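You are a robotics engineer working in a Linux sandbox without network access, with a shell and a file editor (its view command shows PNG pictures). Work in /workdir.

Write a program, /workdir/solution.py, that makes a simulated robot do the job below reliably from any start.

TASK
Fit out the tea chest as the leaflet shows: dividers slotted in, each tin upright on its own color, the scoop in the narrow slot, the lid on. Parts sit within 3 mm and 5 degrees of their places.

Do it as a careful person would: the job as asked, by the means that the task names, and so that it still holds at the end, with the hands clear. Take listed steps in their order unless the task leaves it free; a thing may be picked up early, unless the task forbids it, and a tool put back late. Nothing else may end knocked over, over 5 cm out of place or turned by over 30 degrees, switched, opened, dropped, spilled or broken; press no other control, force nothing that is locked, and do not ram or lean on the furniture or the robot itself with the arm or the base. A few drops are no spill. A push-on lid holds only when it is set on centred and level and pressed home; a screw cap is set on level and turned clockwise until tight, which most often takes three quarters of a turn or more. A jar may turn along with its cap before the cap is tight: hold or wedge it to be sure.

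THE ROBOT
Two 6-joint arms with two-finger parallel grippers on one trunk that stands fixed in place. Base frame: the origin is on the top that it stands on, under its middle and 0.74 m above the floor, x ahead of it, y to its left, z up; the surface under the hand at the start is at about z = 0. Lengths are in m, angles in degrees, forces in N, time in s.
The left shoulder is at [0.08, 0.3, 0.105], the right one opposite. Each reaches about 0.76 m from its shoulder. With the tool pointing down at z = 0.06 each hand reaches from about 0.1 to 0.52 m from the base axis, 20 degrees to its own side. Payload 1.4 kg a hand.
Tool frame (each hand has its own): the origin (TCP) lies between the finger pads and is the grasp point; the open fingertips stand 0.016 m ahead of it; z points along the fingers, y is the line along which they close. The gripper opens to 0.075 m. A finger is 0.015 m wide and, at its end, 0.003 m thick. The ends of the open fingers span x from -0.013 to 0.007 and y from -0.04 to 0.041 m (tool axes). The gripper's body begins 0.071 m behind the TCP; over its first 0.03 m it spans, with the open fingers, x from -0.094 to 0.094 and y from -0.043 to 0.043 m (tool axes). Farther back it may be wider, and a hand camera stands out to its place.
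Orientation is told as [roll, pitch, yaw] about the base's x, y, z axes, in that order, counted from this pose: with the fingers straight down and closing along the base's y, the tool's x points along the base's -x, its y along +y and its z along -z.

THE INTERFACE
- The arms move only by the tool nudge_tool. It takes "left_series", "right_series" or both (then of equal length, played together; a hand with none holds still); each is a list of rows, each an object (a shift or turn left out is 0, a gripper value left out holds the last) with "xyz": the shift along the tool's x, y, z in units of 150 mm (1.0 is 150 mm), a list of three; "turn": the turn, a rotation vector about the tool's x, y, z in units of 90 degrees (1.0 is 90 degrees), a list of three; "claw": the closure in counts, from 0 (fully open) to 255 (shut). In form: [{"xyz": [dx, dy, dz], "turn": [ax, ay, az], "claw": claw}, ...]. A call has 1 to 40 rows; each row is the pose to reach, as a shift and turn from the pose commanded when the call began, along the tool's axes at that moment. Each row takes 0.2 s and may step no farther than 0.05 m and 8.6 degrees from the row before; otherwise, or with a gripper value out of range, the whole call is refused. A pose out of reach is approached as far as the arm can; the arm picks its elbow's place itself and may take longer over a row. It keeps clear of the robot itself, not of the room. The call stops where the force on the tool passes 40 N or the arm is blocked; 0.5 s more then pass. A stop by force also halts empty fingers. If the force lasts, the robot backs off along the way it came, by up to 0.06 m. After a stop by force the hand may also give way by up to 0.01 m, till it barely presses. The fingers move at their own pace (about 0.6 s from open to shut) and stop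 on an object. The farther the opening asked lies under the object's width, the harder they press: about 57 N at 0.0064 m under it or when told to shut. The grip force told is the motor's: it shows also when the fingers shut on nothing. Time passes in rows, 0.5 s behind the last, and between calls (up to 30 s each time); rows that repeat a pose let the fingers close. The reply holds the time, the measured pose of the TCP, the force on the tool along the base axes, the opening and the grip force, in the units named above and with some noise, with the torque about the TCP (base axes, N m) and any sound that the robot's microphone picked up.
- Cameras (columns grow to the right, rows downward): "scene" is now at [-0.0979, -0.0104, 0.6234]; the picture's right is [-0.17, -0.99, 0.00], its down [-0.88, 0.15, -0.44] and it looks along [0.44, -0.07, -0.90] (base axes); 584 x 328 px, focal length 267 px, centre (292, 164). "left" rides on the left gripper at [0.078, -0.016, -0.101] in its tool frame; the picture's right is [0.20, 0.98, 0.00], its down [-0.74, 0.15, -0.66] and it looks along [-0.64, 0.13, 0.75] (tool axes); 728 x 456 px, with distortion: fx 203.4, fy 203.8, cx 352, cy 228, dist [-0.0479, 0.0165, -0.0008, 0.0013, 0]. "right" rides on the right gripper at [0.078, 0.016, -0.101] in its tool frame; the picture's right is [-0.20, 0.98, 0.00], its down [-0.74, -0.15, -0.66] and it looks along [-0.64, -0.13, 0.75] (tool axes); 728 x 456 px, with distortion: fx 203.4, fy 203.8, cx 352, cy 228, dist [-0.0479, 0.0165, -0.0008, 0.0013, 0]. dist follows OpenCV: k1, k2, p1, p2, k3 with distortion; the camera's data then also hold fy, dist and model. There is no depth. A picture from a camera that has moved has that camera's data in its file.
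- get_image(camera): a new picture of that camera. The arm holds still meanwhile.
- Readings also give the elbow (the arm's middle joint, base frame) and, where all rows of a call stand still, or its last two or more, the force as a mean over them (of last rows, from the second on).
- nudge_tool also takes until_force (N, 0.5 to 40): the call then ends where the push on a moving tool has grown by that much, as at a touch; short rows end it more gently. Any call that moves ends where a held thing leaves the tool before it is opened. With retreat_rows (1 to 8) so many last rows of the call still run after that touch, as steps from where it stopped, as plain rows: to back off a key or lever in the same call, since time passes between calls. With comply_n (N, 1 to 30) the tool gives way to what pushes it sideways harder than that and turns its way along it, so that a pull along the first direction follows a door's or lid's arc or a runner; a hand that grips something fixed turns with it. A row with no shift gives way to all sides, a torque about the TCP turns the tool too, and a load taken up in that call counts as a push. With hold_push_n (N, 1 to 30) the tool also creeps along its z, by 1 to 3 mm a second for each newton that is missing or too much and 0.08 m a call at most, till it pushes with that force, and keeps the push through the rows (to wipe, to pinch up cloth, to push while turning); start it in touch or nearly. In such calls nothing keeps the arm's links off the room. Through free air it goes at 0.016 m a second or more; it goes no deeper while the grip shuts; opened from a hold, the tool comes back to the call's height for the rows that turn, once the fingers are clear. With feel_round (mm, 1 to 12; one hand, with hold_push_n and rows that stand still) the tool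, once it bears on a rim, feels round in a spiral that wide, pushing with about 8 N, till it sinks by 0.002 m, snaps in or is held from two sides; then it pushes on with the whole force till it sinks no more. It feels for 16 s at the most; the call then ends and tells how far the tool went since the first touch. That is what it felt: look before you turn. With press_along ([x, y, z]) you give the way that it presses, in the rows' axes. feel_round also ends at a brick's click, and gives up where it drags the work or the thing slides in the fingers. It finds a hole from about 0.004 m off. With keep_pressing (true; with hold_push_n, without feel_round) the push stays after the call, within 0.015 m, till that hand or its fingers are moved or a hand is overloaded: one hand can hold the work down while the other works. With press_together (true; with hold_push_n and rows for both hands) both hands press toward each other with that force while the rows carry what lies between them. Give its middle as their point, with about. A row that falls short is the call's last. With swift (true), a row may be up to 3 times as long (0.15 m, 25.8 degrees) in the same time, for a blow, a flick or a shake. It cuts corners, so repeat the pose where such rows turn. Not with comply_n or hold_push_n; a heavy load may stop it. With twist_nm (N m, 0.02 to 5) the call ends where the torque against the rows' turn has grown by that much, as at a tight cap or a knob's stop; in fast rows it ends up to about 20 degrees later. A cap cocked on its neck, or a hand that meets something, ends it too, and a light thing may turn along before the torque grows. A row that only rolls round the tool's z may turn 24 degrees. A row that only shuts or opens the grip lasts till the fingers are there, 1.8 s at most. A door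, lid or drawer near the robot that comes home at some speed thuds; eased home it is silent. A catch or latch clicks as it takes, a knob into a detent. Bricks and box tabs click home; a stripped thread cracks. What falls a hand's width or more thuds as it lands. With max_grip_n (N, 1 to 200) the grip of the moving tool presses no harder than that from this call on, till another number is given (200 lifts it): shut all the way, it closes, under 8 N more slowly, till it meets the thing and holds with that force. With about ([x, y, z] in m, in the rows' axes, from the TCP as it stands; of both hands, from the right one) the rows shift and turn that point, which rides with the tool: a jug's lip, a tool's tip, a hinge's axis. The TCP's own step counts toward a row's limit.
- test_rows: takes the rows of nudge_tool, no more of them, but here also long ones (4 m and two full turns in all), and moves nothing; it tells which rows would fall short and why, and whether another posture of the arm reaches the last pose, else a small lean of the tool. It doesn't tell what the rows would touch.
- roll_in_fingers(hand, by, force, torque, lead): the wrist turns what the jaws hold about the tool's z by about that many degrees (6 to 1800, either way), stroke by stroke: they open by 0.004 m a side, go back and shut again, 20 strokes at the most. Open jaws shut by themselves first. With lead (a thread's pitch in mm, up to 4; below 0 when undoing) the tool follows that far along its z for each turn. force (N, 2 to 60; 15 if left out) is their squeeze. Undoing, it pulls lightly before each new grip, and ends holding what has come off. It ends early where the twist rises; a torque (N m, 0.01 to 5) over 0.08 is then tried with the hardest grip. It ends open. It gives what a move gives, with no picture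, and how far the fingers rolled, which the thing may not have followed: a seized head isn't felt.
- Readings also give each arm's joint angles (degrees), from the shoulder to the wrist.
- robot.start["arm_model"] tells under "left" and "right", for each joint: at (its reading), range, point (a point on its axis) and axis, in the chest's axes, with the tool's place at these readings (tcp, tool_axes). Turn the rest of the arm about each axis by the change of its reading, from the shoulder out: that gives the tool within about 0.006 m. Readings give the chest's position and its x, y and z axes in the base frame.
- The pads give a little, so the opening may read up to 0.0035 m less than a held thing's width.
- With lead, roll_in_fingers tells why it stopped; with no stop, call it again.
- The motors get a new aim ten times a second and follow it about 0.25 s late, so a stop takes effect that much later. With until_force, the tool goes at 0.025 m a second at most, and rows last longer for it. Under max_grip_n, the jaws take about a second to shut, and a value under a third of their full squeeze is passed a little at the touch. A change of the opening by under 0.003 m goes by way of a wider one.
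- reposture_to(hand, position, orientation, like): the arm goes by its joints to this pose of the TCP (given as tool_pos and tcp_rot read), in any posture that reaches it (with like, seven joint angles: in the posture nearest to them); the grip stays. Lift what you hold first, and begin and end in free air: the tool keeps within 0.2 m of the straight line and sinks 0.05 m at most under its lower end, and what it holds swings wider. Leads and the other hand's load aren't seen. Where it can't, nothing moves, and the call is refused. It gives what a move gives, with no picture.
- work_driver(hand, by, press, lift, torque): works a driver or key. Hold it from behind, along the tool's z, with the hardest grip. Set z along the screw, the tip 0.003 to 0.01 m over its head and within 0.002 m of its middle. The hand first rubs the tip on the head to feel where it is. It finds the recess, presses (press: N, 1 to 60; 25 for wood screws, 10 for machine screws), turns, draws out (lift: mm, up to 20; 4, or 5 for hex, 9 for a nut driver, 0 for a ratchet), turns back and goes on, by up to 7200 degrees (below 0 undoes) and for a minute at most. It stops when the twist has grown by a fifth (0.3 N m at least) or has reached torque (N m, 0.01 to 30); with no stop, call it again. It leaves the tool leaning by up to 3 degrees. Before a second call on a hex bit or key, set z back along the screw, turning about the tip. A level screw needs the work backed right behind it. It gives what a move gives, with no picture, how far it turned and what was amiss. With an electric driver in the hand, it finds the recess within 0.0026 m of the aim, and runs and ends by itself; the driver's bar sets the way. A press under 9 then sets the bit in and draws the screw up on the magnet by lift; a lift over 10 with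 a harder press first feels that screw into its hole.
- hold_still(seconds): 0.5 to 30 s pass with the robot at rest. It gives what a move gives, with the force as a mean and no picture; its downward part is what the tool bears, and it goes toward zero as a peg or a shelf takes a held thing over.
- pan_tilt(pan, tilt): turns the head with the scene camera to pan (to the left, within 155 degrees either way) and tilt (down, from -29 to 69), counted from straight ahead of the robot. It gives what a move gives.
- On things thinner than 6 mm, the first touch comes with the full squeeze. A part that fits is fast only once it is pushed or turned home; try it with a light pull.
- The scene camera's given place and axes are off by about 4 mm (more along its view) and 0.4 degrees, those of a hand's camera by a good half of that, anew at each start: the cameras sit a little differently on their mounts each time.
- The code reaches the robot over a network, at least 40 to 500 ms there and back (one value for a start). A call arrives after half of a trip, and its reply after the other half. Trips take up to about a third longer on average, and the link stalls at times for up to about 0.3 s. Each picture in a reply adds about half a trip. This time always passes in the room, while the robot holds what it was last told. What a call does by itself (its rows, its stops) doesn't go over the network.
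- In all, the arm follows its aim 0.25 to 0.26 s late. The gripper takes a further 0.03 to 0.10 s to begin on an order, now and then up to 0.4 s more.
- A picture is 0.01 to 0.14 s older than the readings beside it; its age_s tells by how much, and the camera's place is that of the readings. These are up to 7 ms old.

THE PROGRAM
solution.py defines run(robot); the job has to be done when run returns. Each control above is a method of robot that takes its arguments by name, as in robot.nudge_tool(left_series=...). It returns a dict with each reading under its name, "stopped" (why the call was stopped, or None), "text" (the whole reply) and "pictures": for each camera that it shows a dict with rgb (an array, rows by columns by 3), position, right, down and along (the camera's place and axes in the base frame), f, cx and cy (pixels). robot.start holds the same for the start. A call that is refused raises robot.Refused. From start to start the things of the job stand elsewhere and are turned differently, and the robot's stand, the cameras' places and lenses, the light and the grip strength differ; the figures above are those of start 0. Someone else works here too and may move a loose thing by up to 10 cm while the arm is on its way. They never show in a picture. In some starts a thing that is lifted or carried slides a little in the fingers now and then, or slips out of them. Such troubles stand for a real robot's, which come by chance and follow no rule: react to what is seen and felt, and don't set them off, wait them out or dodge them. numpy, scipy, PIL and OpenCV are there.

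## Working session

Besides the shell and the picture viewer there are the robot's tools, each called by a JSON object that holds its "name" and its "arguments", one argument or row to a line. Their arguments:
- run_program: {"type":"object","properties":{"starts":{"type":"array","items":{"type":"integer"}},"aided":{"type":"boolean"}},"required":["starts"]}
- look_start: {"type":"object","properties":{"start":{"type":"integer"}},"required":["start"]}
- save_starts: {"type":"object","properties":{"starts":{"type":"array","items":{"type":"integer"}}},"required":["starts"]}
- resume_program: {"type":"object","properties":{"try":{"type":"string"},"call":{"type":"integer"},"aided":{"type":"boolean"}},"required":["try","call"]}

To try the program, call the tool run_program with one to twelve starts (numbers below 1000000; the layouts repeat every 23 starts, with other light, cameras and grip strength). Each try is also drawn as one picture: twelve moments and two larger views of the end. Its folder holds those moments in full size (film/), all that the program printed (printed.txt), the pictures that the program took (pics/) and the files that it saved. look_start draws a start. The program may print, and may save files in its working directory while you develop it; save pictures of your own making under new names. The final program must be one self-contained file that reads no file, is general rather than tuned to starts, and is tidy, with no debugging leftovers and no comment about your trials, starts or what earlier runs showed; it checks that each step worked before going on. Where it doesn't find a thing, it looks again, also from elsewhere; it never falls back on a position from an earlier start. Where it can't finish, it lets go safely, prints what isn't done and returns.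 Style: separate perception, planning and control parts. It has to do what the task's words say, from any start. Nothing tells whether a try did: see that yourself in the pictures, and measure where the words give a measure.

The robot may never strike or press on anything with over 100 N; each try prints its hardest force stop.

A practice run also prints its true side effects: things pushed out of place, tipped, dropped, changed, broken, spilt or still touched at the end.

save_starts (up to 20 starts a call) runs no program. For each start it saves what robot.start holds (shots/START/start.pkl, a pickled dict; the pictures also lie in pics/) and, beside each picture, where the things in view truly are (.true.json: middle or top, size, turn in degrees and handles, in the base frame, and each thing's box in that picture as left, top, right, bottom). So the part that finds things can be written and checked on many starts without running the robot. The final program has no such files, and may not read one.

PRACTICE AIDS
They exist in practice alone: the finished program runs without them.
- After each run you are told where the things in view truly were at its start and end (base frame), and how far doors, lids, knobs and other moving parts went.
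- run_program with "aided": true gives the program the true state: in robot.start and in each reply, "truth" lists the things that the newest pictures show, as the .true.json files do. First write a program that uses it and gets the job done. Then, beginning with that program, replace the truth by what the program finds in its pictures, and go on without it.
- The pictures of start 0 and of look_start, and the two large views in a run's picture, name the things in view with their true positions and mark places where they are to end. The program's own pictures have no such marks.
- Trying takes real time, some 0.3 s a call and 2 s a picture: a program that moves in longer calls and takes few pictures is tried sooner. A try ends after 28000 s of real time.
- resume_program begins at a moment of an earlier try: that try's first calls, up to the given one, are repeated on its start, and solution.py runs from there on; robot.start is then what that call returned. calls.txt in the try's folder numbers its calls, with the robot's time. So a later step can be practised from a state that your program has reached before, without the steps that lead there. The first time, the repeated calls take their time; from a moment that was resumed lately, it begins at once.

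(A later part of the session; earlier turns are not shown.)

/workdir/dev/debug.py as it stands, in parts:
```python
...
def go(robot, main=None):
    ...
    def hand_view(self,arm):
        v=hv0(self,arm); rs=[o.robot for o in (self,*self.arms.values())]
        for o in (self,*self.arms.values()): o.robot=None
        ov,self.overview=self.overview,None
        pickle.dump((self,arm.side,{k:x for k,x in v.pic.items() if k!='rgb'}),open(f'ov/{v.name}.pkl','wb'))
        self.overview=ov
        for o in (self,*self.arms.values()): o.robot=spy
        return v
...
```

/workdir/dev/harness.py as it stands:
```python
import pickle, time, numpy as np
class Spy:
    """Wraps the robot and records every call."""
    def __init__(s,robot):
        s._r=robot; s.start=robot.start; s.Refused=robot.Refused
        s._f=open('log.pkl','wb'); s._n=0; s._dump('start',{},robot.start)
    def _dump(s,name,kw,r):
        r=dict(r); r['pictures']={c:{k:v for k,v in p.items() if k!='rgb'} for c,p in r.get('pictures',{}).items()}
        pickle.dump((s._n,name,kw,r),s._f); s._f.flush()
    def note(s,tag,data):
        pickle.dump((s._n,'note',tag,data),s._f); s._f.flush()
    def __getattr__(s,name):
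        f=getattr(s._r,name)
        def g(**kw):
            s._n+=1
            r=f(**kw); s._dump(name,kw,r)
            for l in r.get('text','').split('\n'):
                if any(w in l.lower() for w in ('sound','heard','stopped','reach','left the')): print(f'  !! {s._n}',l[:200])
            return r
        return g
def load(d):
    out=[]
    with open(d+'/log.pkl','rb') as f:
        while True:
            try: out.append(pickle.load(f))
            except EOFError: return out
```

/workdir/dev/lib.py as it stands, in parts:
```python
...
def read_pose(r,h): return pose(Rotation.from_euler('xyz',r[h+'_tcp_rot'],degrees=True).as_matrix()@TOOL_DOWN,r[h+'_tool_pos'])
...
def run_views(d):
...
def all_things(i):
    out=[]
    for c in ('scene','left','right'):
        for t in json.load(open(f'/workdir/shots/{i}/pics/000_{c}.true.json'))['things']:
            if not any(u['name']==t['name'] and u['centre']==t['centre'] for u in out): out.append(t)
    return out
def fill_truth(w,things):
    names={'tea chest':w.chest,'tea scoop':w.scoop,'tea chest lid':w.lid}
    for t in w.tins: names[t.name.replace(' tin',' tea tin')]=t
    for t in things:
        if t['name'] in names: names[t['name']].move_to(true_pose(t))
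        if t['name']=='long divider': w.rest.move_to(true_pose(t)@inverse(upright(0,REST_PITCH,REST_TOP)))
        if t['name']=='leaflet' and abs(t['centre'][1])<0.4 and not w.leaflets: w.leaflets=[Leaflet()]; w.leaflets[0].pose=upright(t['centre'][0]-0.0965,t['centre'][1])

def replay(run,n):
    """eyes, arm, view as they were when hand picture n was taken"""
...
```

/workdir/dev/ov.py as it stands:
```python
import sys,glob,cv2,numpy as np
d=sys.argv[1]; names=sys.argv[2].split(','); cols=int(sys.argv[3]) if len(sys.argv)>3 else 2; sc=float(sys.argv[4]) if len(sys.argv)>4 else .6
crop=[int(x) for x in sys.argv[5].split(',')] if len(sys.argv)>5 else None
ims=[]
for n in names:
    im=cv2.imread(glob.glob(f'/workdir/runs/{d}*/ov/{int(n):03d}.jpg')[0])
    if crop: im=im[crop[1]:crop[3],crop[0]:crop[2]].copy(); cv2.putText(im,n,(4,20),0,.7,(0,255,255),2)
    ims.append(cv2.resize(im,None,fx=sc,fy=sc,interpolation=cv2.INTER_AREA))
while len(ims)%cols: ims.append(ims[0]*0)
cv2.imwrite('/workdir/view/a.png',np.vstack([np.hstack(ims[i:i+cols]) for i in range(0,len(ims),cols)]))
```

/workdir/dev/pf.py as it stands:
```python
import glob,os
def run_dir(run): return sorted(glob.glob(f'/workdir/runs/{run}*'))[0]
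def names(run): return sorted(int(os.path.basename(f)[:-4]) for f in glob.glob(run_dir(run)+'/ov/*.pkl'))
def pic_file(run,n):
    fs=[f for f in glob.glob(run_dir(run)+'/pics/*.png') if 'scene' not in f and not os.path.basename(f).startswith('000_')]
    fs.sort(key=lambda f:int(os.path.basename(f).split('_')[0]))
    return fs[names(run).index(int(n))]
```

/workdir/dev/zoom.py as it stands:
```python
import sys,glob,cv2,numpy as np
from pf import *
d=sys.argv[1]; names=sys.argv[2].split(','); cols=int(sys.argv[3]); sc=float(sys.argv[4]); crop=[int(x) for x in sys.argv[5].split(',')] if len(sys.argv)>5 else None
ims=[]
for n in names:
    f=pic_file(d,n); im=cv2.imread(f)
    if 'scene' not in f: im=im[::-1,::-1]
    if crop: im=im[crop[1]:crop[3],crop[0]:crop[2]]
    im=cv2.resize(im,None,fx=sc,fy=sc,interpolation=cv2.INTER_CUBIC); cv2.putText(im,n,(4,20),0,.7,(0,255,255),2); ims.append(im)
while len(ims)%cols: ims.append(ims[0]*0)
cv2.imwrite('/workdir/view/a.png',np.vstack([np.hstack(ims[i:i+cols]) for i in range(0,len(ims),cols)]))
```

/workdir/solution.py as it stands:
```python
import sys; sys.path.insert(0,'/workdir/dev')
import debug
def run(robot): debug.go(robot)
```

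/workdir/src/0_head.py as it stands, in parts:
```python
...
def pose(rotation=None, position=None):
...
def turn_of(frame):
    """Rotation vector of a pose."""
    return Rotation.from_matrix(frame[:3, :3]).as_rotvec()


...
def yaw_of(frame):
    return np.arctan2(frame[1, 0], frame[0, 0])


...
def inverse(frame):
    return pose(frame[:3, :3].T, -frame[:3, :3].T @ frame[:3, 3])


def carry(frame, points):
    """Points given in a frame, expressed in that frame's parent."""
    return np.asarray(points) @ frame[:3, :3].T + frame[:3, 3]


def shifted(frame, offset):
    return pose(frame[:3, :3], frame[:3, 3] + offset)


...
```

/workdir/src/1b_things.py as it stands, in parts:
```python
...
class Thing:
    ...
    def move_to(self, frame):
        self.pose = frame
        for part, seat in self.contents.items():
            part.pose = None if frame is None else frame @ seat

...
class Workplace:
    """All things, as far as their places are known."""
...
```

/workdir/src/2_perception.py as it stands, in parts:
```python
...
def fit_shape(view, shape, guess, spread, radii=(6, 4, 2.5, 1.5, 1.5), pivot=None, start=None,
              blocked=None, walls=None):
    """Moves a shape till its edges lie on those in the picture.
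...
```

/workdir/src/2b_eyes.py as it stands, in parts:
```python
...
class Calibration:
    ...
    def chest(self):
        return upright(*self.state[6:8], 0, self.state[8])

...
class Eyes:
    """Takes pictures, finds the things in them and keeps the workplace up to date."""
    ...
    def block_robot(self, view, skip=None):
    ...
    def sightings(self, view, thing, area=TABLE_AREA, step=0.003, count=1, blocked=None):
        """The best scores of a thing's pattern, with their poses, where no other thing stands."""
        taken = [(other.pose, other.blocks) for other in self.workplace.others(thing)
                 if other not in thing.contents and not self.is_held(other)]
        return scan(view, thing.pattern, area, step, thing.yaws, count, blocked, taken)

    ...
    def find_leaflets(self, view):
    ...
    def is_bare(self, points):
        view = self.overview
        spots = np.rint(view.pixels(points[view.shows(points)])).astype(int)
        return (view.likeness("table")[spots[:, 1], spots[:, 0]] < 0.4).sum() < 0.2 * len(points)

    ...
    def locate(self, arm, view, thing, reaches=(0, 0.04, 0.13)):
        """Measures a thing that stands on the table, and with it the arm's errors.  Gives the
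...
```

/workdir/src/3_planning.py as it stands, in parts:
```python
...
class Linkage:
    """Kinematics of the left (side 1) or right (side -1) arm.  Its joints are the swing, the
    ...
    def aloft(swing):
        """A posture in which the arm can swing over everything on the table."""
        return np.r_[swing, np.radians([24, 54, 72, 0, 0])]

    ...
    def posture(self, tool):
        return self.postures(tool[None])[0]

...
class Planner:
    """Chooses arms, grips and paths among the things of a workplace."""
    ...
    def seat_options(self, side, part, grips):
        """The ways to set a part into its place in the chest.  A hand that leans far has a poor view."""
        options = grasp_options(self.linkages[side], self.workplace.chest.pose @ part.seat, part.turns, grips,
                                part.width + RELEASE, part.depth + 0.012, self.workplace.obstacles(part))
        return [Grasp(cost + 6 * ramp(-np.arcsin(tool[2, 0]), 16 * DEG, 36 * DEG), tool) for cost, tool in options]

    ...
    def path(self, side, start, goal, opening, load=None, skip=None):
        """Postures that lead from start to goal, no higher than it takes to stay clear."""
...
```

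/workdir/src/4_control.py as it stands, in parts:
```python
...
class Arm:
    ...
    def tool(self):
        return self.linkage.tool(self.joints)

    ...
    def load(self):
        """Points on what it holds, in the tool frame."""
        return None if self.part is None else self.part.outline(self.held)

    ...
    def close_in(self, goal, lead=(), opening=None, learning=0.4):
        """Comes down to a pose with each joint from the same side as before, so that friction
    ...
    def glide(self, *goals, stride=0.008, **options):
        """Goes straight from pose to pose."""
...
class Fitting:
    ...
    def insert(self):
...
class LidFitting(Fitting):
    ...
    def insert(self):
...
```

View /workdir/view/a.png

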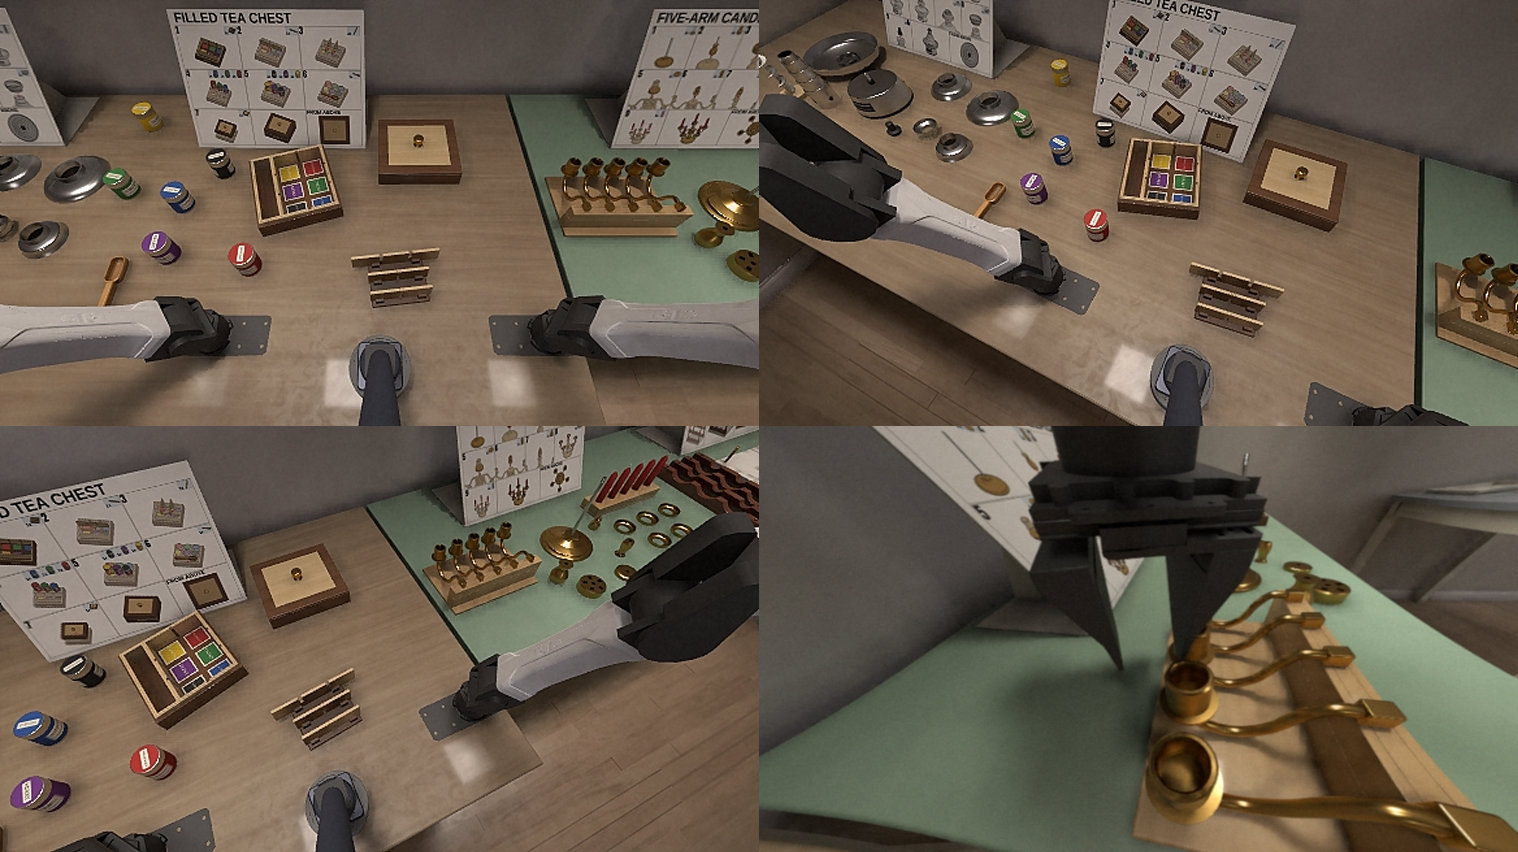

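```bash
cd /workdir; grep -l "009_start\|009_" dev/*.py; cat dev/t8.py; ls runs | tr '\n' ' '
```

```text
dev/t21.py
dev/t8.py
from lib import *
import time
class A: pass
for d in sorted(glob.glob('/workdir/runs/009_*')+glob.glob('/workdir/runs/010_*')):
    i=int(d.split('start')[1])%23; vs=run_views(d)
    truth=Workplace(); fill_truth(truth,all_things(i))
    w=Workplace(); e=Eyes.__new__(Eyes); e.workplace=w; e.arms={}
    for s,h in((1,'left'),(-1,'right')):
        a=A(); a.linkage=Linkage(s); a.joints=a.linkage.posture(read_pose(vs[0].state,h)); a.width=.075; a.part=None; e.arms[s]=a
    for v in vs: e.block_robot(v)
    e.find_leaflets(vs[0]); out=[]
    for th,tr in zip([w.chest,w.lid,w.rest,*w.tins,w.scoop],[truth.chest,truth.lid,truth.rest,*truth.tins,truth.scoop]):
        g=b=0; gs=[]
        for v in vs:
            pk=e.sightings(v,th,count=6)
            def ok(T):
                per={Lid:np.pi/2,Tin:1e-6}.get(type(th),2*np.pi); dy=yaw_of(T)-yaw_of(tr.pose)
                return np.linalg.norm(T[:2,3]-tr.pose[:2,3])<0.03 and abs((dy+per/2)%per-per/2)<0.3
            gs.append(max([s for s,T in pk if ok(T)],default=0)); b=max([b]+[s for s,T in pk if not ok(T) and (isinstance(th,(Rest,Scoop)) or np.linalg.norm(T[:2,3]-tr.pose[:2,3])>.03)])
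        th.move_to(tr.pose); out.append(f'{th.name[:3]} {100*gs[0]:3.0f},{100*max(gs):3.0f}/{100*b:2.0f}')
    print(f'{i:2d}',' '.join(out),flush=True)
003_start8 004_start8 005_start8 006_start8 007_start8 008_start0 008_start1 009_start23 009_start24 009_start25 009_start26 009_start27 009_start28 009_start29 009_start30 009_start31 009_start32 009_start33 009_start34 010_start35 010_start36 010_start37 010_start38 010_start39 010_start40 010_start41 010_start42 010_start43 010_start44 010_start45 011_start8 012_start3 012_start8 013_start3 014_start3 015_start3 015_start5 016_start3 016_start5 017_start5 018_start0 018_start5 019_start5 020_start1 020_start13 020_start5 020_start9 021_start46 021_start51 021_start55 021_start59 022_start46 022_start55 023_start46 023_start55 024_start46 024_start55 025_start46 025_start55 026_start1 026_start2 026_start3 026_start4 027_start4 028_start4 029_start1 029_start2 
```

```bash
cd /workdir/dev; cat > t22.py <<'E'
from lib import *
import time
class A: pass
rows=[]
for d in sorted(glob.glob('/workdir/runs/009_*')+glob.glob('/workdir/runs/010_*')):
    i=int(d.split('start')[1])%23; vs=run_views(d)
    truth=Workplace(); fill_truth(truth,all_things(i))
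    w=Workplace(); e=Eyes.__new__(Eyes); e.workplace=w; e.arms={}
    for s,h in((1,'left'),(-1,'right')):
        a=A(); a.linkage=Linkage(s); a.joints=a.linkage.posture(read_pose(vs[0].state,h)); a.width=.075; a.part=None; e.arms[s]=a
    for v in vs: e.block_robot(v)
    e.find_leaflets(vs[0]); out=[]
    for th,tr in zip([w.chest,w.lid,w.rest,*w.tins,w.scoop],[truth.chest,truth.lid,truth.rest,*truth.tins,truth.scoop]):
        for k,v in enumerate(vs):
            for s,T in e.sightings(v,th,count=5):
                per={Lid:np.pi/2,Tin:1e-6}.get(type(th),2*np.pi); dy=yaw_of(T)-yaw_of(tr.pose)
                near=np.linalg.norm(T[:2,3]-tr.pose[:2,3])<0.03; ok=near and abs((dy+per/2)%per-per/2)<0.3
                f=fit_shape(v,th.shape,T,[0.004,0.004,0.0005,.2*DEG,.2*DEG,4*DEG],(3,2,1.5))
                rows.append((i,th.name,k,ok,near,s,f.support,f.points,T[:2,3]))
        th.move_to(tr.pose)
    print(i,end=' ',flush=True)
pickle.dump(rows,open('/tmp/t22.pkl','wb'))
E
time python3 t22.py
cat > t22b.py <<'E'
import pickle,numpy as np
rows=pickle.load(open('/tmp/t22.pkl','rb'))
for i in range(23):
    out=[]
    for nm in ['chest','lid','divider rest','black tin','yellow tin','scoop']:
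        R=[r for r in rows if r[0]==i and r[1]==nm]; sc=lambda r:r[5]+0.6*r[6]
        g=max([r for r in R if r[3]],key=sc,default=None); b=max([r for r in R if not r[3] and (nm in('divider rest','scoop') or not r[4])],key=sc,default=None)
        f=lambda r:'   --   ' if r is None else f'{100*r[5]:3.0f}+{100*r[6]:3.0f}'
        out.append(f'{nm[:3]} {f(g)}/{f(b)}')
    print(f'{i:2d}','  '.join(out))
E
python3 t22b.py
```

```text
0 1 2 3 4 5 6 7 8 9 10 11 12 13 14 15 16 17 18 19 20 21 22  0 che 118+ 73/   --     lid 115+ 96/   --     div 113+ 85/ 98+ 64  bla 108+ 95/ 79+ 62  yel 102+ 61/ 48+ 18  sco  90+ 95/ 77+ 56
 1 che 109+ 72/ 42+ 12  lid 108+ 99/ 73+ 63  div  71+ 94/ 74+ 56  bla 105+ 85/ 61+ 52  yel  95+ 63/ 66+ 45  sco    --   / 84+ 45
 2 che 109+ 79/ 49+ 33  lid 115+100/ 58+ 61  div  98+ 88/ 97+ 64  bla  99+ 89/ 64+ 24  yel  96+ 68/ 89+ 29  sco 103+ 89/ 77+ 67
 3 che 116+ 78/ 52+ 36  lid 115+ 97/ 69+ 65  div 107+ 89/ 95+ 73  bla  87+ 77/ 75+ 26  yel 100+ 76/ 81+ 26  sco 105+ 65/ 75+ 46
 4 che 109+ 78/ 45+ 34  lid 116+ 99/   --     div 108+ 88/ 92+ 75  bla 103+ 85/ 67+ 48  yel 101+ 73/ 83+ 23  sco  83+ 98/ 85+ 42
 5 che 110+ 75/ 45+  4  lid 118+ 99/   --     div 110+ 90/ 94+ 76  bla  99+ 85/ 74+ 23  yel  97+ 68/ 80+ 33  sco  93+ 91/ 75+ 57
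 6 che 114+ 83/ 44+ 29  lid 113+ 99/ 69+ 59  div 124+ 88/110+ 76  bla 101+ 90/ 67+ 26  yel 102+ 61/ 81+ 15  sco 106+ 72/ 79+ 32
 7 che 104+ 76/ 42+ 17  lid 107+ 98/   --     div  94+ 89/ 84+ 66  bla 108+ 90/ 75+ 13  yel 100+ 67/ 66+  8  sco 107+ 83/ 80+ 38
 8 che 108+ 66/   --     lid 116+100/ 69+ 63  div 106+ 92/ 92+ 73  bla 102+ 96/ 71+ 24  yel 101+ 74/ 60+ 16  sco 116+ 89/ 83+ 29
 9 che 122+ 82/ 57+ 34  lid 113+ 99/   --     div 104+ 82/ 91+ 66  bla  66+ 54/ 75+ 69  yel 101+ 71/   --     sco    --   / 88+ 47
10 che 116+ 67/ 42+ 14  lid 109+ 98/   --     div  97+ 88/ 85+ 63  bla 109+ 90/ 65+ 45  yel 101+ 68/ 74+ 25  sco 109+ 88/ 83+ 35
11 che 104+ 70/ 40+ 29  lid 116+ 99/   --     div 102+ 92/ 90+ 74  bla 102+ 96/ 84+ 67  yel 103+ 76/ 76+ 30  sco 101+ 94/ 80+ 43
12 che 107+ 81/ 56+ 31  lid 111+ 95/   --     div 100+ 93/ 89+ 78  bla 109+ 98/ 63+ 44  yel 102+ 61/ 65+ 10  sco 117+ 92/ 84+ 27
13 che 107+ 82/ 46+ 36  lid 115+ 99/   --     div 121+ 79/105+ 59  bla  65+ 72/ 69+ 22  yel  92+ 75/ 49+ 25  sco 107+ 76/ 74+ 40
14 che 107+ 87/ 46+ 33  lid 116+ 99/ 45+ 37  div  98+ 83/ 82+ 65  bla 106+ 80/ 62+ 15  yel 101+ 74/   --     sco  61+ 43/ 70+ 49
15 che 115+ 84/ 57+ 31  lid 117+ 99/ 51+ 46  div 115+ 84/101+ 63  bla  99+ 81/ 60+ 21  yel 101+ 69/ 75+ 12  sco 108+ 89/ 77+ 48
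16 che 102+ 71/ 38+ 43  lid 110+ 98/   --     div 115+ 88/101+ 71  bla 106+ 78/ 72+ 39  yel 100+ 64/ 81+ 27  sco  93+ 73/ 79+ 41
17 che 102+ 79/ 50+ 37  lid 117+ 99/   --     div 115+ 82/100+ 68  bla 108+ 92/ 68+ 24  yel 100+ 58/   --     sco 115+ 86/ 86+ 31
18 che 119+ 83/ 41+  5  lid 116+ 99/   --     div  99+ 86/ 90+ 67  bla 109+ 82/ 69+ 20  yel 101+ 61/   --     sco 112+ 87/ 80+ 45
19 che 119+ 78/   --     lid 117+100/ 76+ 79  div 115+ 90/ 99+ 74  bla 100+ 92/ 68+ 24  yel  96+ 67/ 71+ 39  sco  93+ 92/ 73+ 54
20 che 116+ 79/ 45+ 36  lid 111+ 99/ 55+ 60  div 107+ 88/ 92+ 74  bla 106+ 92/ 70+ 67  yel  94+ 60/ 88+ 27  sco 103+ 88/ 74+ 65
21 che 118+ 76/ 44+  6  lid 116+ 99/   --     div 101+ 92/ 91+ 77  bla 107+ 94/ 68+ 49  yel 103+ 72/ 66+ 28  sco  88+ 95/ 78+ 26
22 che 103+ 76/ 49+ 34  lid 113+100/   --     div  84+ 87/ 64+ 73  bla 108+ 93/ 70+ 24  yel  96+ 71/ 48+ 15  sco 105+ 97/ 70+ 60
real	7m43.885s
user	9m29.138s
sys	0m8.426s
```

```bash
cd /workdir/dev; python3 -c "
from lib import *
import collections
D=collections.defaultdict(list)
for i in range(23):
    for t in all_things(i): D[t['name']].append((i,t['foot_top_z'][1],t['centre'][:2],t['size']))
for k,v in D.items():
    top=max(x[1] for x in v)
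    if top>0.065: print(k,len(v),top,[(x[0],x[2]) for x in v if x[1]>0.065 and abs(x[2][1])<0.85][:7],v[0][3])
L=Linkage(1)
for j in LOOKOUTS[[0,4]]: print(L.tool(j)[:3,3], L.tool(j)[:3,2])
print(L.tool(L.parked)[:3,3],L.tool(L.aloft(0))[:3,3])
"
```

```text
leaflet 8 0.265 [(0, [0.569, -0.13]), (4, [0.612, 0.126]), (7, [0.619, 0.12]), (10, [0.619, 0.12]), (12, [0.619, 0.12]), (16, [0.619, 0.12]), (19, [0.619, -0.18])] [0.42, 0.193, 0.265]
candelabra arm 24 0.093 [(1, [0.349, -0.416]), (1, [0.349, -0.463]), (1, [0.349, -0.51]), (4, [0.349, -0.516]), (4, [0.349, -0.563]), (5, [0.349, -0.616]), (7, [0.349, -0.516])] [0.127, 0.036, 0.077]
[0.166 0.498 0.223] [ 0.122  0.229 -0.966]
[0.233 0.626 0.208] [ 0.122  0.229 -0.966]
[-0.209  0.644  0.226] [0.497 0.3   0.226]
```

```bash
cd /workdir; awk '/== yellow/,/== scoop/' runs/029_start2/trace.txt | tail -6 | cut -c1-120
cat >> dev/debug.py <<'E'

def resumed(robot,run,n):
    """the job as it was when hand picture n was taken"""
    eyes,arm,v=replay(run,n)
    job=Job.__new__(Job); job.eyes=eyes; job.workplace=eyes.workplace; job.chest=eyes.workplace.chest; job.arms=eyes.arms
    for o in (eyes,*eyes.arms.values()): o.robot=robot
    job.planner=Planner(job.workplace,lambda p: eyes.overview is None or eyes.is_bare(p))
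    eyes.start_pictures={arm.name:v.pic for arm in eyes.arms.values()}
    return job,arm
E
cat > dev/x8.py <<'E'
from lib import *
import debug
def main(robot):
    job,arm=debug.resumed(robot,'029_start2',319); chest=job.chest; eyes=job.eyes
    S=job.workplace.scoop
    grip=S.grips[np.argmin(S.grip_costs)]
    tool=job.planner.seat_options(arm.side,S,S.grips[[2]])[0].tool
    rel=inverse(chest.pose)@tool; print(rel)
    def look(tag):
        seen=eyes.locate(arm,eyes.hand_view(arm),chest); t=inverse(seen)@arm.tool
        zt=(RIM-t[2,3])/t[2,2]; p=carry(t,zt*Z)
        print('>>',tag,'tcp',(t[:3,3]*1000).round(1),'rim z_tool %.1f y %.2f'%(zt*1000,(p[1]-SLOT_Y)*1000),'roll',np.degrees(turn_of(t@inverse(rel))).round(2),'w',arm.width,(chest.pose[:2,3]*1000).round(1)); return seen
    job.go(arm,arm.linkage.posture(shifted(tool,0.06*Z)),0.013)
    seen=look('above')
    for z in (0.036,0.030,0.024):
        g=rel.copy(); g[2,3]=z; g[1,3]+=0.002
        arm.close_in(shifted(seen@g,0.03*Z)); seen=look('over'); arm.close_in(shifted(seen@g,0.03*Z)); seen=look('over')
        for dy in (0,-3,-6,-9,-12,-15,3):
            h=g.copy(); h[1,3]+=dy/1000; arm.glide(seen@h,stride=0.003); look(f'z{z} dy{dy}')
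E
printf "import sys; sys.path.insert(0,'/workdir/dev')\nimport debug, x8\ndef run(robot): debug.go(robot, x8.main)\n" > solution.py; sed -n 317,321p runs/029_start2/calls.txt
```

```text
    [317] chest r0 sup 0.61 n 218 d [-0.1 -0.1  0.5] [ 0.7  0.  -0.3]
   home [ 0.85  0.86 -2.24] [ 0.67 -0.15 -0.21] top -2.0 chest [ 303.8 -271.6] 5.3
    [320] chest r0 sup 0.77 n 333 d [0.3 0.7 0.1] [ 0.1 -0.   0. ]
    [320] yellow tin within sup 0.55 n 51 [ 0.5   1.87 -0.19] [ 0.1  0.  -0. ]
  PLACED [ 0.5   1.87 -0.19] [ 0.14  0.   -0.01]
== scoop
317 668.3 s get_image
318 670.2 s nudge_tool
319 672.7 s nudge_tool
320 672.8 s get_image
321 682.5 s nudge_tool
```

```bash
cd /workdir; sed -i "s/'029_start2',319/'029_start2',320/" dev/x8.py
```

```text
(no output)
```

{"name": "resume_program", "arguments": {
  "try": "029_start2",
  "call": 320,
  "aided": true
}}

```text
start 2: the program ran to its end; ended at 688 s after 4 calls; force stops 1, the hardest at 45 N; side effects: none; picture: runs/030_start2/film.png
truly, at the start (base frame, m): tea chest middle [0.301, -0.272, 0.023], turned 6.0 degrees; long divider middle [0.221, -0.479, 0.027], turned -102.0 degrees; short divider middle [0.186, -0.471, 0.027], turned -102.0 degrees; short divider middle [0.151, -0.464, 0.027], turned -102.0 degrees; red tea tin middle [0.078, -0.075, 0.03], turned 157.0 degrees; green tea tin middle [0.313, -0.038, 0.03], turned -91.0 degrees; blue tea tin middle [0.522, 0.077, 0.03], turned 152.0 degrees; yellow tea tin middle [0.454, -0.053, 0.03], turned 106.0 degrees; purple tea tin middle [0.202, 0.062, 0.03], turned -4.0 degrees; black tea tin middle [0.131, -0.162, 0.03], turned -162.0 degrees; tea scoop middle [0.27, -0.116, 0.009], turned -166.0 degrees; tea chest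 lid middle [0.407, -0.564, 0.032], turned -84.0 degrees; large tier middle [0.42, 0.22, 0.017], turned -90.0 degrees; medium tier middle [0.44, 0.385, 0.017], turned -90.0 degrees; crown middle [0.275, 0.315, 0.011], turned -90.0 degrees; small tier middle [0.255, 0.21, 0.017], turned -90.0 degrees
truly, at the end (base frame, m): tea chest middle [0.302, -0.269, 0.023], turned 7.0 degrees; long divider middle [0.299, -0.247, 0.027], turned 7.0 degrees; short divider middle [0.271, -0.251, 0.027], turned 97.0 degrees; short divider middle [0.327, -0.244, 0.027], turned 97.0 degrees; red tea tin middle [0.237, -0.226, 0.038], turned 120.0 degrees; green tea tin middle [0.294, -0.218, 0.038], turned -159.0 degrees; blue tea tin middle [0.352, -0.211, 0.038], turned 19.0 degrees; yellow tea tin middle [0.245, -0.284, 0.038], turned 175.0 degrees; purple tea tin middle [0.304, -0.274, 0.038], turned -102.0 degrees; black tea tin middle [0.357, -0.267, 0.038], turned 130.0 degrees; tea scoop middle [0.27, -0.116, 0.009], turned -166.0 degrees; tea chest lid middle [0.407, -0.564, 0.032], turned -84.0 degrees; divider rest middle [0.188, -0.472, 0.01], turned -102.0 degrees; leaflet middle [0.619, -0.28, 0.133], turned -90.0 degrees
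```

```bash
cd /workdir; cut -c1-220 runs/030_start2/trace.txt | head -40; python3 -c "
import sys; sys.path.insert(0,'dev')
from harness import load
for n,name,kw,r in load('runs/030_start2'):
    print(n,name,r.get('text','')[:300].replace('\n',' | ') if name!='note' else '')
"
```

```text
[[ 1.     0.     0.     0.   ]
 [-0.    -1.     0.    -0.061]
 [ 0.     0.    -1.     0.027]
 [ 0.     0.     0.     1.   ]]
  path merit -0.9984 0.16 30
    [003] chest r0 sup 0.61 n 402 d [ 2.  -0.   0.6] [ 0.3 -0.6  0.2]
>> above tcp [-16.8 -27.2  86.2] rim z_tool 40.2 y 33.53 roll [ 0.18  0.82 47.87] w 0.0125 [ 303.9 -271.9]
  !! 4 stopped in row 13 (right hand): the force on the tool passed its limit at 45 N (the readings are from after the stop); the commanded pose is now the measured one
Traceback (most recent call last):
  File "/workdir/dev/debug.py", line 51, in go
    try: (main or lib.run)(spy)
         ~~~~~~~~~~~~~~~~~^^^^^
  File "/workdir/dev/x8.py", line 17, in main
    arm.close_in(shifted(seen@g,0.03*Z)); seen=look('over'); arm.close_in(shifted(seen@g,0.03*Z)); seen=look('over')
    ~~~~~~~~~~~~^^^^^^^^^^^^^^^^^^^^^^^^
  File "/workdir/src/4_control.py", line 130, in close_in
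    self.send([*rows, *[aim + share * back for share in (1, 0.5, 0.2, 0, 0, 0)]], opening)
    ~~~~~~~~~^^^^^^^^^^^^^^^^^^^^^^^^^^^^^^^^^^^^^^^^^^^^^^^^^^^^^^^^^^^^^^^^^^^^^^^^^^^^^
  File "/workdir/src/4_control.py", line 99, in send
    raise Setback(f"the {self.name} arm was stopped: {reply['stopped'] or 'out of reach'}")
lib.Setback: the right arm was stopped: stopped in row 13 (right hand): the force on the tool passed its limit at 45 N (the readings are from after the stop); the commanded pose is now the measured one
real time 8
0 start taken
1 nudge_tool time_s: 681.9 | left_tool_pos: [-0.2126, 0.6412, 0.2275] | left_tcp_rot: [2.2, -30.5, 125.7] | left_contact_force: [-0.4, 0.3, 0.5] | left_torque: [-0.01, -0.04, -0.01] | left_width: 0.0675 | left_grip_force: 0.0 | left_joint angles: [-128.0, 23.5, 0.0, 54.5, 71.5, 91.1, -2.0] | left_elbow: [-0.0169, 0.3989, 0.347]
2 nudge_tool time_s: 683.5 | left_tool_pos: [-0.2126, 0.6412, 0.2275] | left_tcp_rot: [2.2, -30.5, 125.7] | left_contact_force: [0.4, -0.2, 1.0] | left_mean force: [0.18, 0.26, 0.08] | left_torque: [0.02, 0.04, 0.01] | left_width: 0.0675 | left_grip_force: 0.2 | left_joint angles: [-128.0, 23.5, 0.0, 54.5, 71.5, 91.1, -2.0] | lef
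3 get_image taken
4 nudge_tool time_s: 687.6 | left_tool_pos: [-0.2128, 0.641, 0.2275] | left_tcp_rot: [2.2, -30.5, 125.7] | left_contact_force: [-0.8, 1.3, 1.3] | left_torque: [0.0, -0.03, 0.02] | left_width: 0.0675 | left_grip_force: 0.2 | left_joint angles: [-128.0, 23.5, 0.0, 54.5, 71.5, 91.1, -2.0] | left_elbow: [-0.0169, 0.3989, 0.347] | rig
```

```bash
cd /workdir; python3 - <<'E'
s=open('dev/x8.py').read()
s=s.replace("tool=job.planner.seat_options(arm.side,S,S.grips[[2]])[0].tool","tool=min(job.planner.seat_options(arm.side,S,S.grips[[2,10]]),key=lambda o:o.cost).tool")
open('dev/x8.py','w').write(s)
E
```

```text
(no output)
```

{"name": "resume_program", "arguments": {
  "try": "029_start2",
  "call": 320,
  "aided": true
}}

```text
start 2: the program ran to its end; ended at 740 s after 56 calls; force stops 0; side effects: tc chest is still touched; picture: runs/031_start2/film.png
truly, at the start (base frame, m): tea chest middle [0.301, -0.272, 0.023], turned 6.0 degrees; long divider middle [0.221, -0.479, 0.027], turned -102.0 degrees; short divider middle [0.186, -0.471, 0.027], turned -102.0 degrees; short divider middle [0.151, -0.464, 0.027], turned -102.0 degrees; red tea tin middle [0.078, -0.075, 0.03], turned 157.0 degrees; green tea tin middle [0.313, -0.038, 0.03], turned -91.0 degrees; blue tea tin middle [0.522, 0.077, 0.03], turned 152.0 degrees; yellow tea tin middle [0.454, -0.053, 0.03], turned 106.0 degrees; purple tea tin middle [0.202, 0.062, 0.03], turned -4.0 degrees; black tea tin middle [0.131, -0.162, 0.03], turned -162.0 degrees; tea scoop middle [0.27, -0.116, 0.009], turned -166.0 degrees; tea chest lid middle [0.407, -0.564, 0.032], turned -84.0 degrees; large tier middle [0.42, 0.22, 0.017], turned -90.0 degrees;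 medium tier middle [0.44, 0.385, 0.017], turned -90.0 degrees; crown middle [0.275, 0.315, 0.011], turned -90.0 degrees; small tier middle [0.255, 0.21, 0.017], turned -90.0 degrees
truly, at the end (base frame, m): tea chest middle [0.302, -0.271, 0.023], turned 6.0 degrees; long divider middle [0.299, -0.249, 0.027], turned 6.0 degrees; short divider middle [0.271, -0.253, 0.027], turned 96.0 degrees; short divider middle [0.328, -0.246, 0.027], turned 96.0 degrees; red tea tin middle [0.238, -0.228, 0.038], turned 119.0 degrees; green tea tin middle [0.295, -0.221, 0.038], turned -160.0 degrees; blue tea tin middle [0.353, -0.214, 0.038], turned 19.0 degrees; yellow tea tin middle [0.245, -0.286, 0.038], turned 174.0 degrees; purple tea tin middle [0.303, -0.277, 0.038], turned -103.0 degrees; black tea tin middle [0.357, -0.27, 0.038], turned 130.0 degrees; tea scoop middle [0.27, -0.116, 0.009], turned -166.0 degrees; tea chest lid middle [0.407, -0.564, 0.032], turned -84.0 degrees; divider rest middle [0.188, -0.472, 0.01], turned -102.0 degrees; leaflet middle [0.619, -0.28, 0.133], turned -90.0 degrees
```

```bash
cd /workdir; grep ">>\|!!\|Error" runs/031_start2/trace.txt | cut -c1-220 | head -40
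```

```text
>> above tcp [ -2.7 -60.8  87.9] rim z_tool 41.9 y -0.37 roll [-0.46  0.08  0.11] w 0.0125 [ 304.  -271.3]
>> over tcp [  0.3 -58.8  65.5] rim z_tool 19.5 y 2.05 roll [ 0.24  0.25 -0.15] w 0.0125 [ 303.6 -271.2]
>> over tcp [  0.4 -58.2  65.5] rim z_tool 19.5 y 2.60 roll [ 0.04  0.08 -0.05] w 0.0125 [ 303.5 -271.5]
>> z0.036 dy0 tcp [ -0.1 -58.2  35.9] rim z_tool -10.1 y 2.60 roll [ 0.09 -0.03 -0.2 ] w 0.0125 [ 303.3 -271.4]
>> z0.036 dy-3 tcp [  3.7 -61.3  36.9] rim z_tool -9.1 y -0.51 roll [-0.02 -0.73  0.06] w 0.0125 [ 303.6 -272.6]
>> z0.036 dy-6 tcp [  3.4 -62.9  36.9] rim z_tool -9.1 y -2.14 roll [ 0.12 -0.86 -0.02] w 0.0125 [ 303.8 -272.6]
>> z0.036 dy-9 tcp [  2.5 -62.3  35.9] rim z_tool -10.1 y -1.71 roll [ 1.24 -0.78 -0.16] w 0.0121 [ 303.8 -272.9]
>> z0.036 dy-12 tcp [  2.3 -62.2  35.9] rim z_tool -10.1 y -1.81 roll [ 2.3  -0.51 -0.21] w 0.0121 [ 303.8 -273. ]
>> z0.036 dy-15 tcp [  2.5 -62.1  36.2] rim z_tool -9.8 y -1.81 roll [ 3.18 -0.98 -0.13] w 0.0121 [ 304.  -273.2]
>> z0.036 dy3 tcp [ -0.9 -56.2  35. ] rim z_tool -11.0 y 4.64 roll [ 0.02  0.4  -0.14] w 0.0125 [ 303.5 -271.3]
>> over tcp [  0.3 -58.4  59.6] rim z_tool 13.6 y 2.38 roll [-0.1   0.03  0.22] w 0.0125 [ 303.6 -271.9]
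>> over tcp [  0.6 -58.7  59.5] rim z_tool 13.5 y 2.13 roll [-0.03  0.18 -0.14] w 0.0125 [ 303.3 -272.2]
>> z0.03 dy0 tcp [ -0.5 -58.2  29.3] rim z_tool -16.7 y 2.59 roll [ 0.19  0.01 -0.36] w 0.0125 [ 303.2 -272.1]
>> z0.03 dy-3 tcp [  0.8 -59.8  29.1] rim z_tool -16.9 y 0.88 roll [ 0.34  0.16 -0.09] w 0.0125 [ 303.2 -273.3]
>> z0.03 dy-6 tcp [  0.9 -59.7  29.9] rim z_tool -16.1 y 0.77 roll [ 1.11  0.1  -0.12] w 0.0121 [ 303.5 -273.4]
>> z0.03 dy-9 tcp [  0.9 -59.6  30.1] rim z_tool -15.9 y 0.66 roll [ 1.9  -0.17 -0.07] w 0.0121 [ 303.5 -273.4]
>> z0.03 dy-12 tcp [  0.8 -59.3  29.6] rim z_tool -16.5 y 0.56 roll [ 3.35  0.34 -0.01] w 0.0121 [ 303.  -273.6]
>> z0.03 dy-15 tcp [  0.9 -59.6  30.8] rim z_tool -15.2 y 0.23 roll [ 3.46 -0.3   0.08] w 0.0121 [ 303.5 -274.4]
>> z0.03 dy3 tcp [  0.7 -57.3  29.6] rim z_tool -16.4 y 3.67 roll [-0.49 -0.38  0.04] w 0.0125 [ 302.9 -272.2]
>> over tcp [  0.3 -58.7  53.3] rim z_tool 7.3 y 2.12 roll [-0.2   0.22  0.24] w 0.0125 [ 303.  -272.8]
>> over tcp [  0.8 -58.4  55. ] rim z_tool 9.0 y 2.42 roll [0.25 0.09 0.24] w 0.0125 [ 302.9 -273.1]
>> z0.024 dy0 tcp [ -0.8 -58.6  25.5] rim z_tool -20.5 y 2.15 roll [ 0.1  -0.1   0.01] w 0.0125 [ 303.1 -273.9]
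>> z0.024 dy-3 tcp [ -0.9 -58.4  25.4] rim z_tool -20.6 y 2.21 roll [ 0.66  0.41 -0.07] w 0.0125 [ 302.8 -274.3]
>> z0.024 dy-6 tcp [ -0.8 -58.2  25.5] rim z_tool -20.5 y 2.14 roll [ 1.37  0.17 -0.03] w 0.0121 [ 302.8 -274.4]
>> z0.024 dy-9 tcp [ -0.8 -57.8  25.8] rim z_tool -20.2 y 2.12 roll [ 2.45  0.   -0.08] w 0.0121 [ 303.  -274.5]
>> z0.024 dy-12 tcp [ -0.8 -57.7  26. ] rim z_tool -20.0 y 1.98 roll [ 3.1  -0.13 -0.12] w 0.0117 [ 303.1 -274.8]
>> z0.024 dy-15 tcp [ -0.8 -57.3  25.8] rim z_tool -20.2 y 1.98 roll [ 4.35  0.34 -0.06] w 0.0117 [ 302.7 -274.9]
>> z0.024 dy3 tcp [ -1.2 -63.7  23.6] rim z_tool -22.4 y -2.74 roll [-0.3   0.89 -0.19] w 0.0121 [ 301.  -266.5]
```

```bash
cd /workdir; ls runs/031_start2/ov | head -8 | tr '\n' ' '; python3 dev/zoom.py 031_start2 3,9 1 3.0 130,150,630,380; cp view/a.png view/b.png;  python3 dev/ov.py 029_start2 344,365 2 1.0 380,200,1130,912
```

```text
002.jpg 002.pkl 004.jpg 004.pkl 006.jpg 006.pkl 008.jpg 008.pkl Traceback (most recent call last):
  File "/workdir/dev/zoom.py", line 6, in <module>
    f=pic_file(d,n); im=cv2.imread(f)
  File "/workdir/dev/pf.py", line 7, in pic_file
    return fs[names(run).index(int(n))]
              ~~~~~~~~~~~~~~~~^^^^^^^^
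ValueError: 3 is not in list
```

View /workdir/view/b.png

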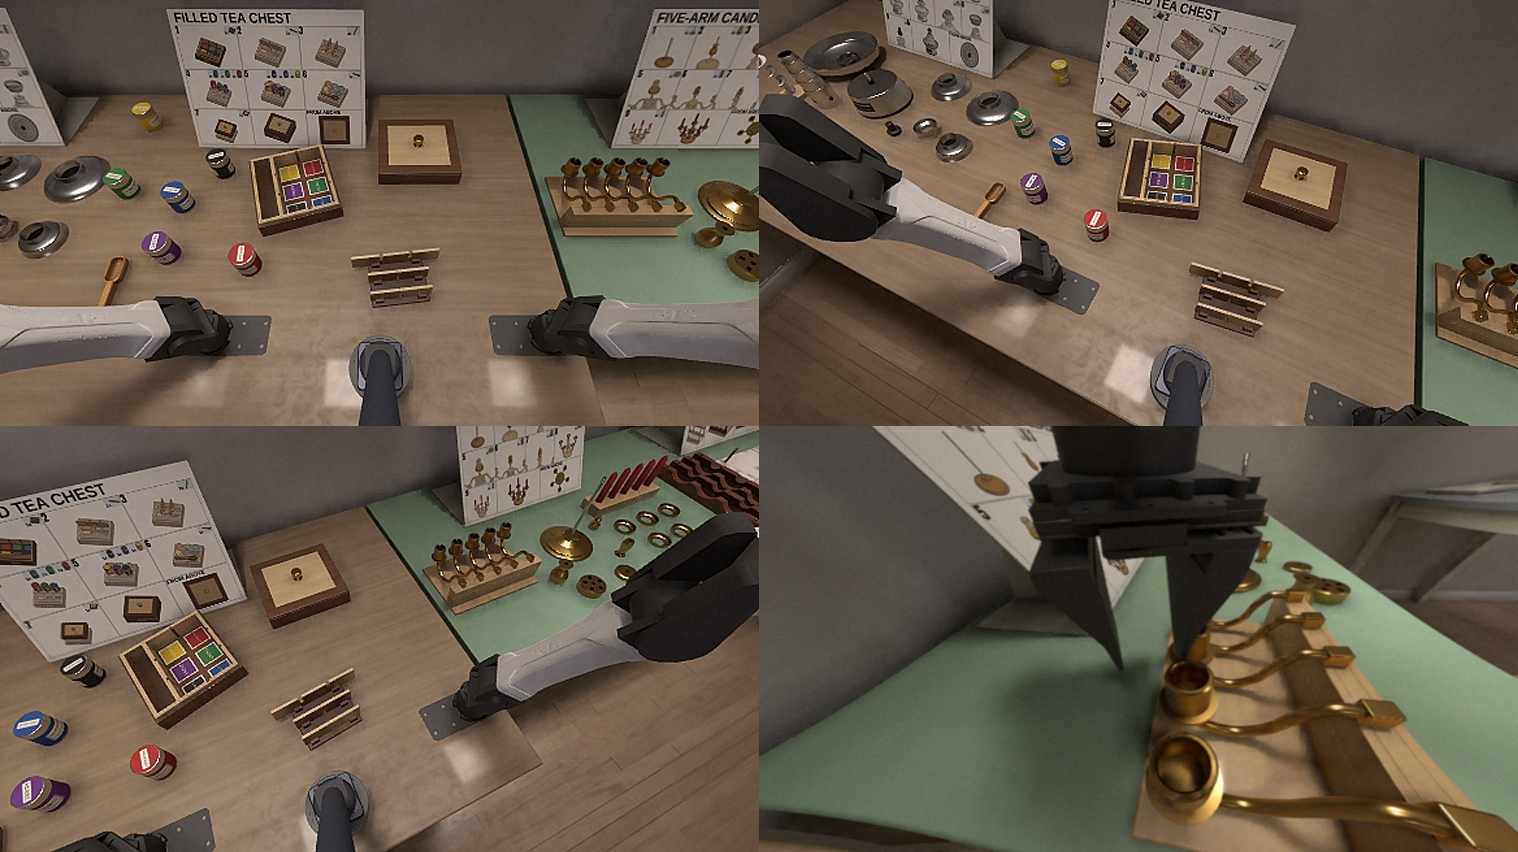

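{"name": "look_start", "arguments": {
  "start": 8
}}

```text
time_s: 0.0
left_tool_pos: [0.3996, 0.2966, 0.1299]
left_tcp_rot: [-0.5, -0.5, 0.5]
left_contact_force: [-1.5, 0.2, -0.5]
left_torque: [-0.03, 0.0, 0.04]
left_width: 0.075
left_grip_force: 0.1
left_joint angles: [0.3, 24.8, 0.0, 73.0, 81.7, 89.5, 0.8]
left_elbow: [0.191, 0.2989, 0.345]
right_tool_pos: [0.3996, -0.2969, 0.1308]
right_tcp_rot: [0.4, -0.4, -0.4]
right_contact_force: [-0.6, 0.4, 0.3]
right_torque: [0.02, 0.02, -0.01]
right_width: 0.075
right_grip_force: 0.1
right_joint angles: [0.2, 24.9, 0.0, 72.8, 81.9, 89.6, 0.6]
right_elbow: [0.1911, -0.2991, 0.3451]
chest position: [-0.0, 0.0001, 0.1052]
chest axes: [[1.0, 0.0, 0.0], [0.0, 1.0, 0.0], [0.0, 0.0, 1.0]]
head pan, tilt: [0.1, 56.5]
pictures: runs/032_start8/pics/000_scene.png, runs/032_start8/pics/000_right.png, runs/032_start8/pics/000_left.png
```

```bash
cd /workdir; python3 dev/zoom.py 031_start2 4 1 3.0 130,150,630,456 && ls runs/032_start8/pics runs/032_start8
```

```text
runs/032_start8:
pics

runs/032_start8/pics:
000_left.json
000_left.png
000_right.json
000_right.png
000_scene.json
000_scene.png
```

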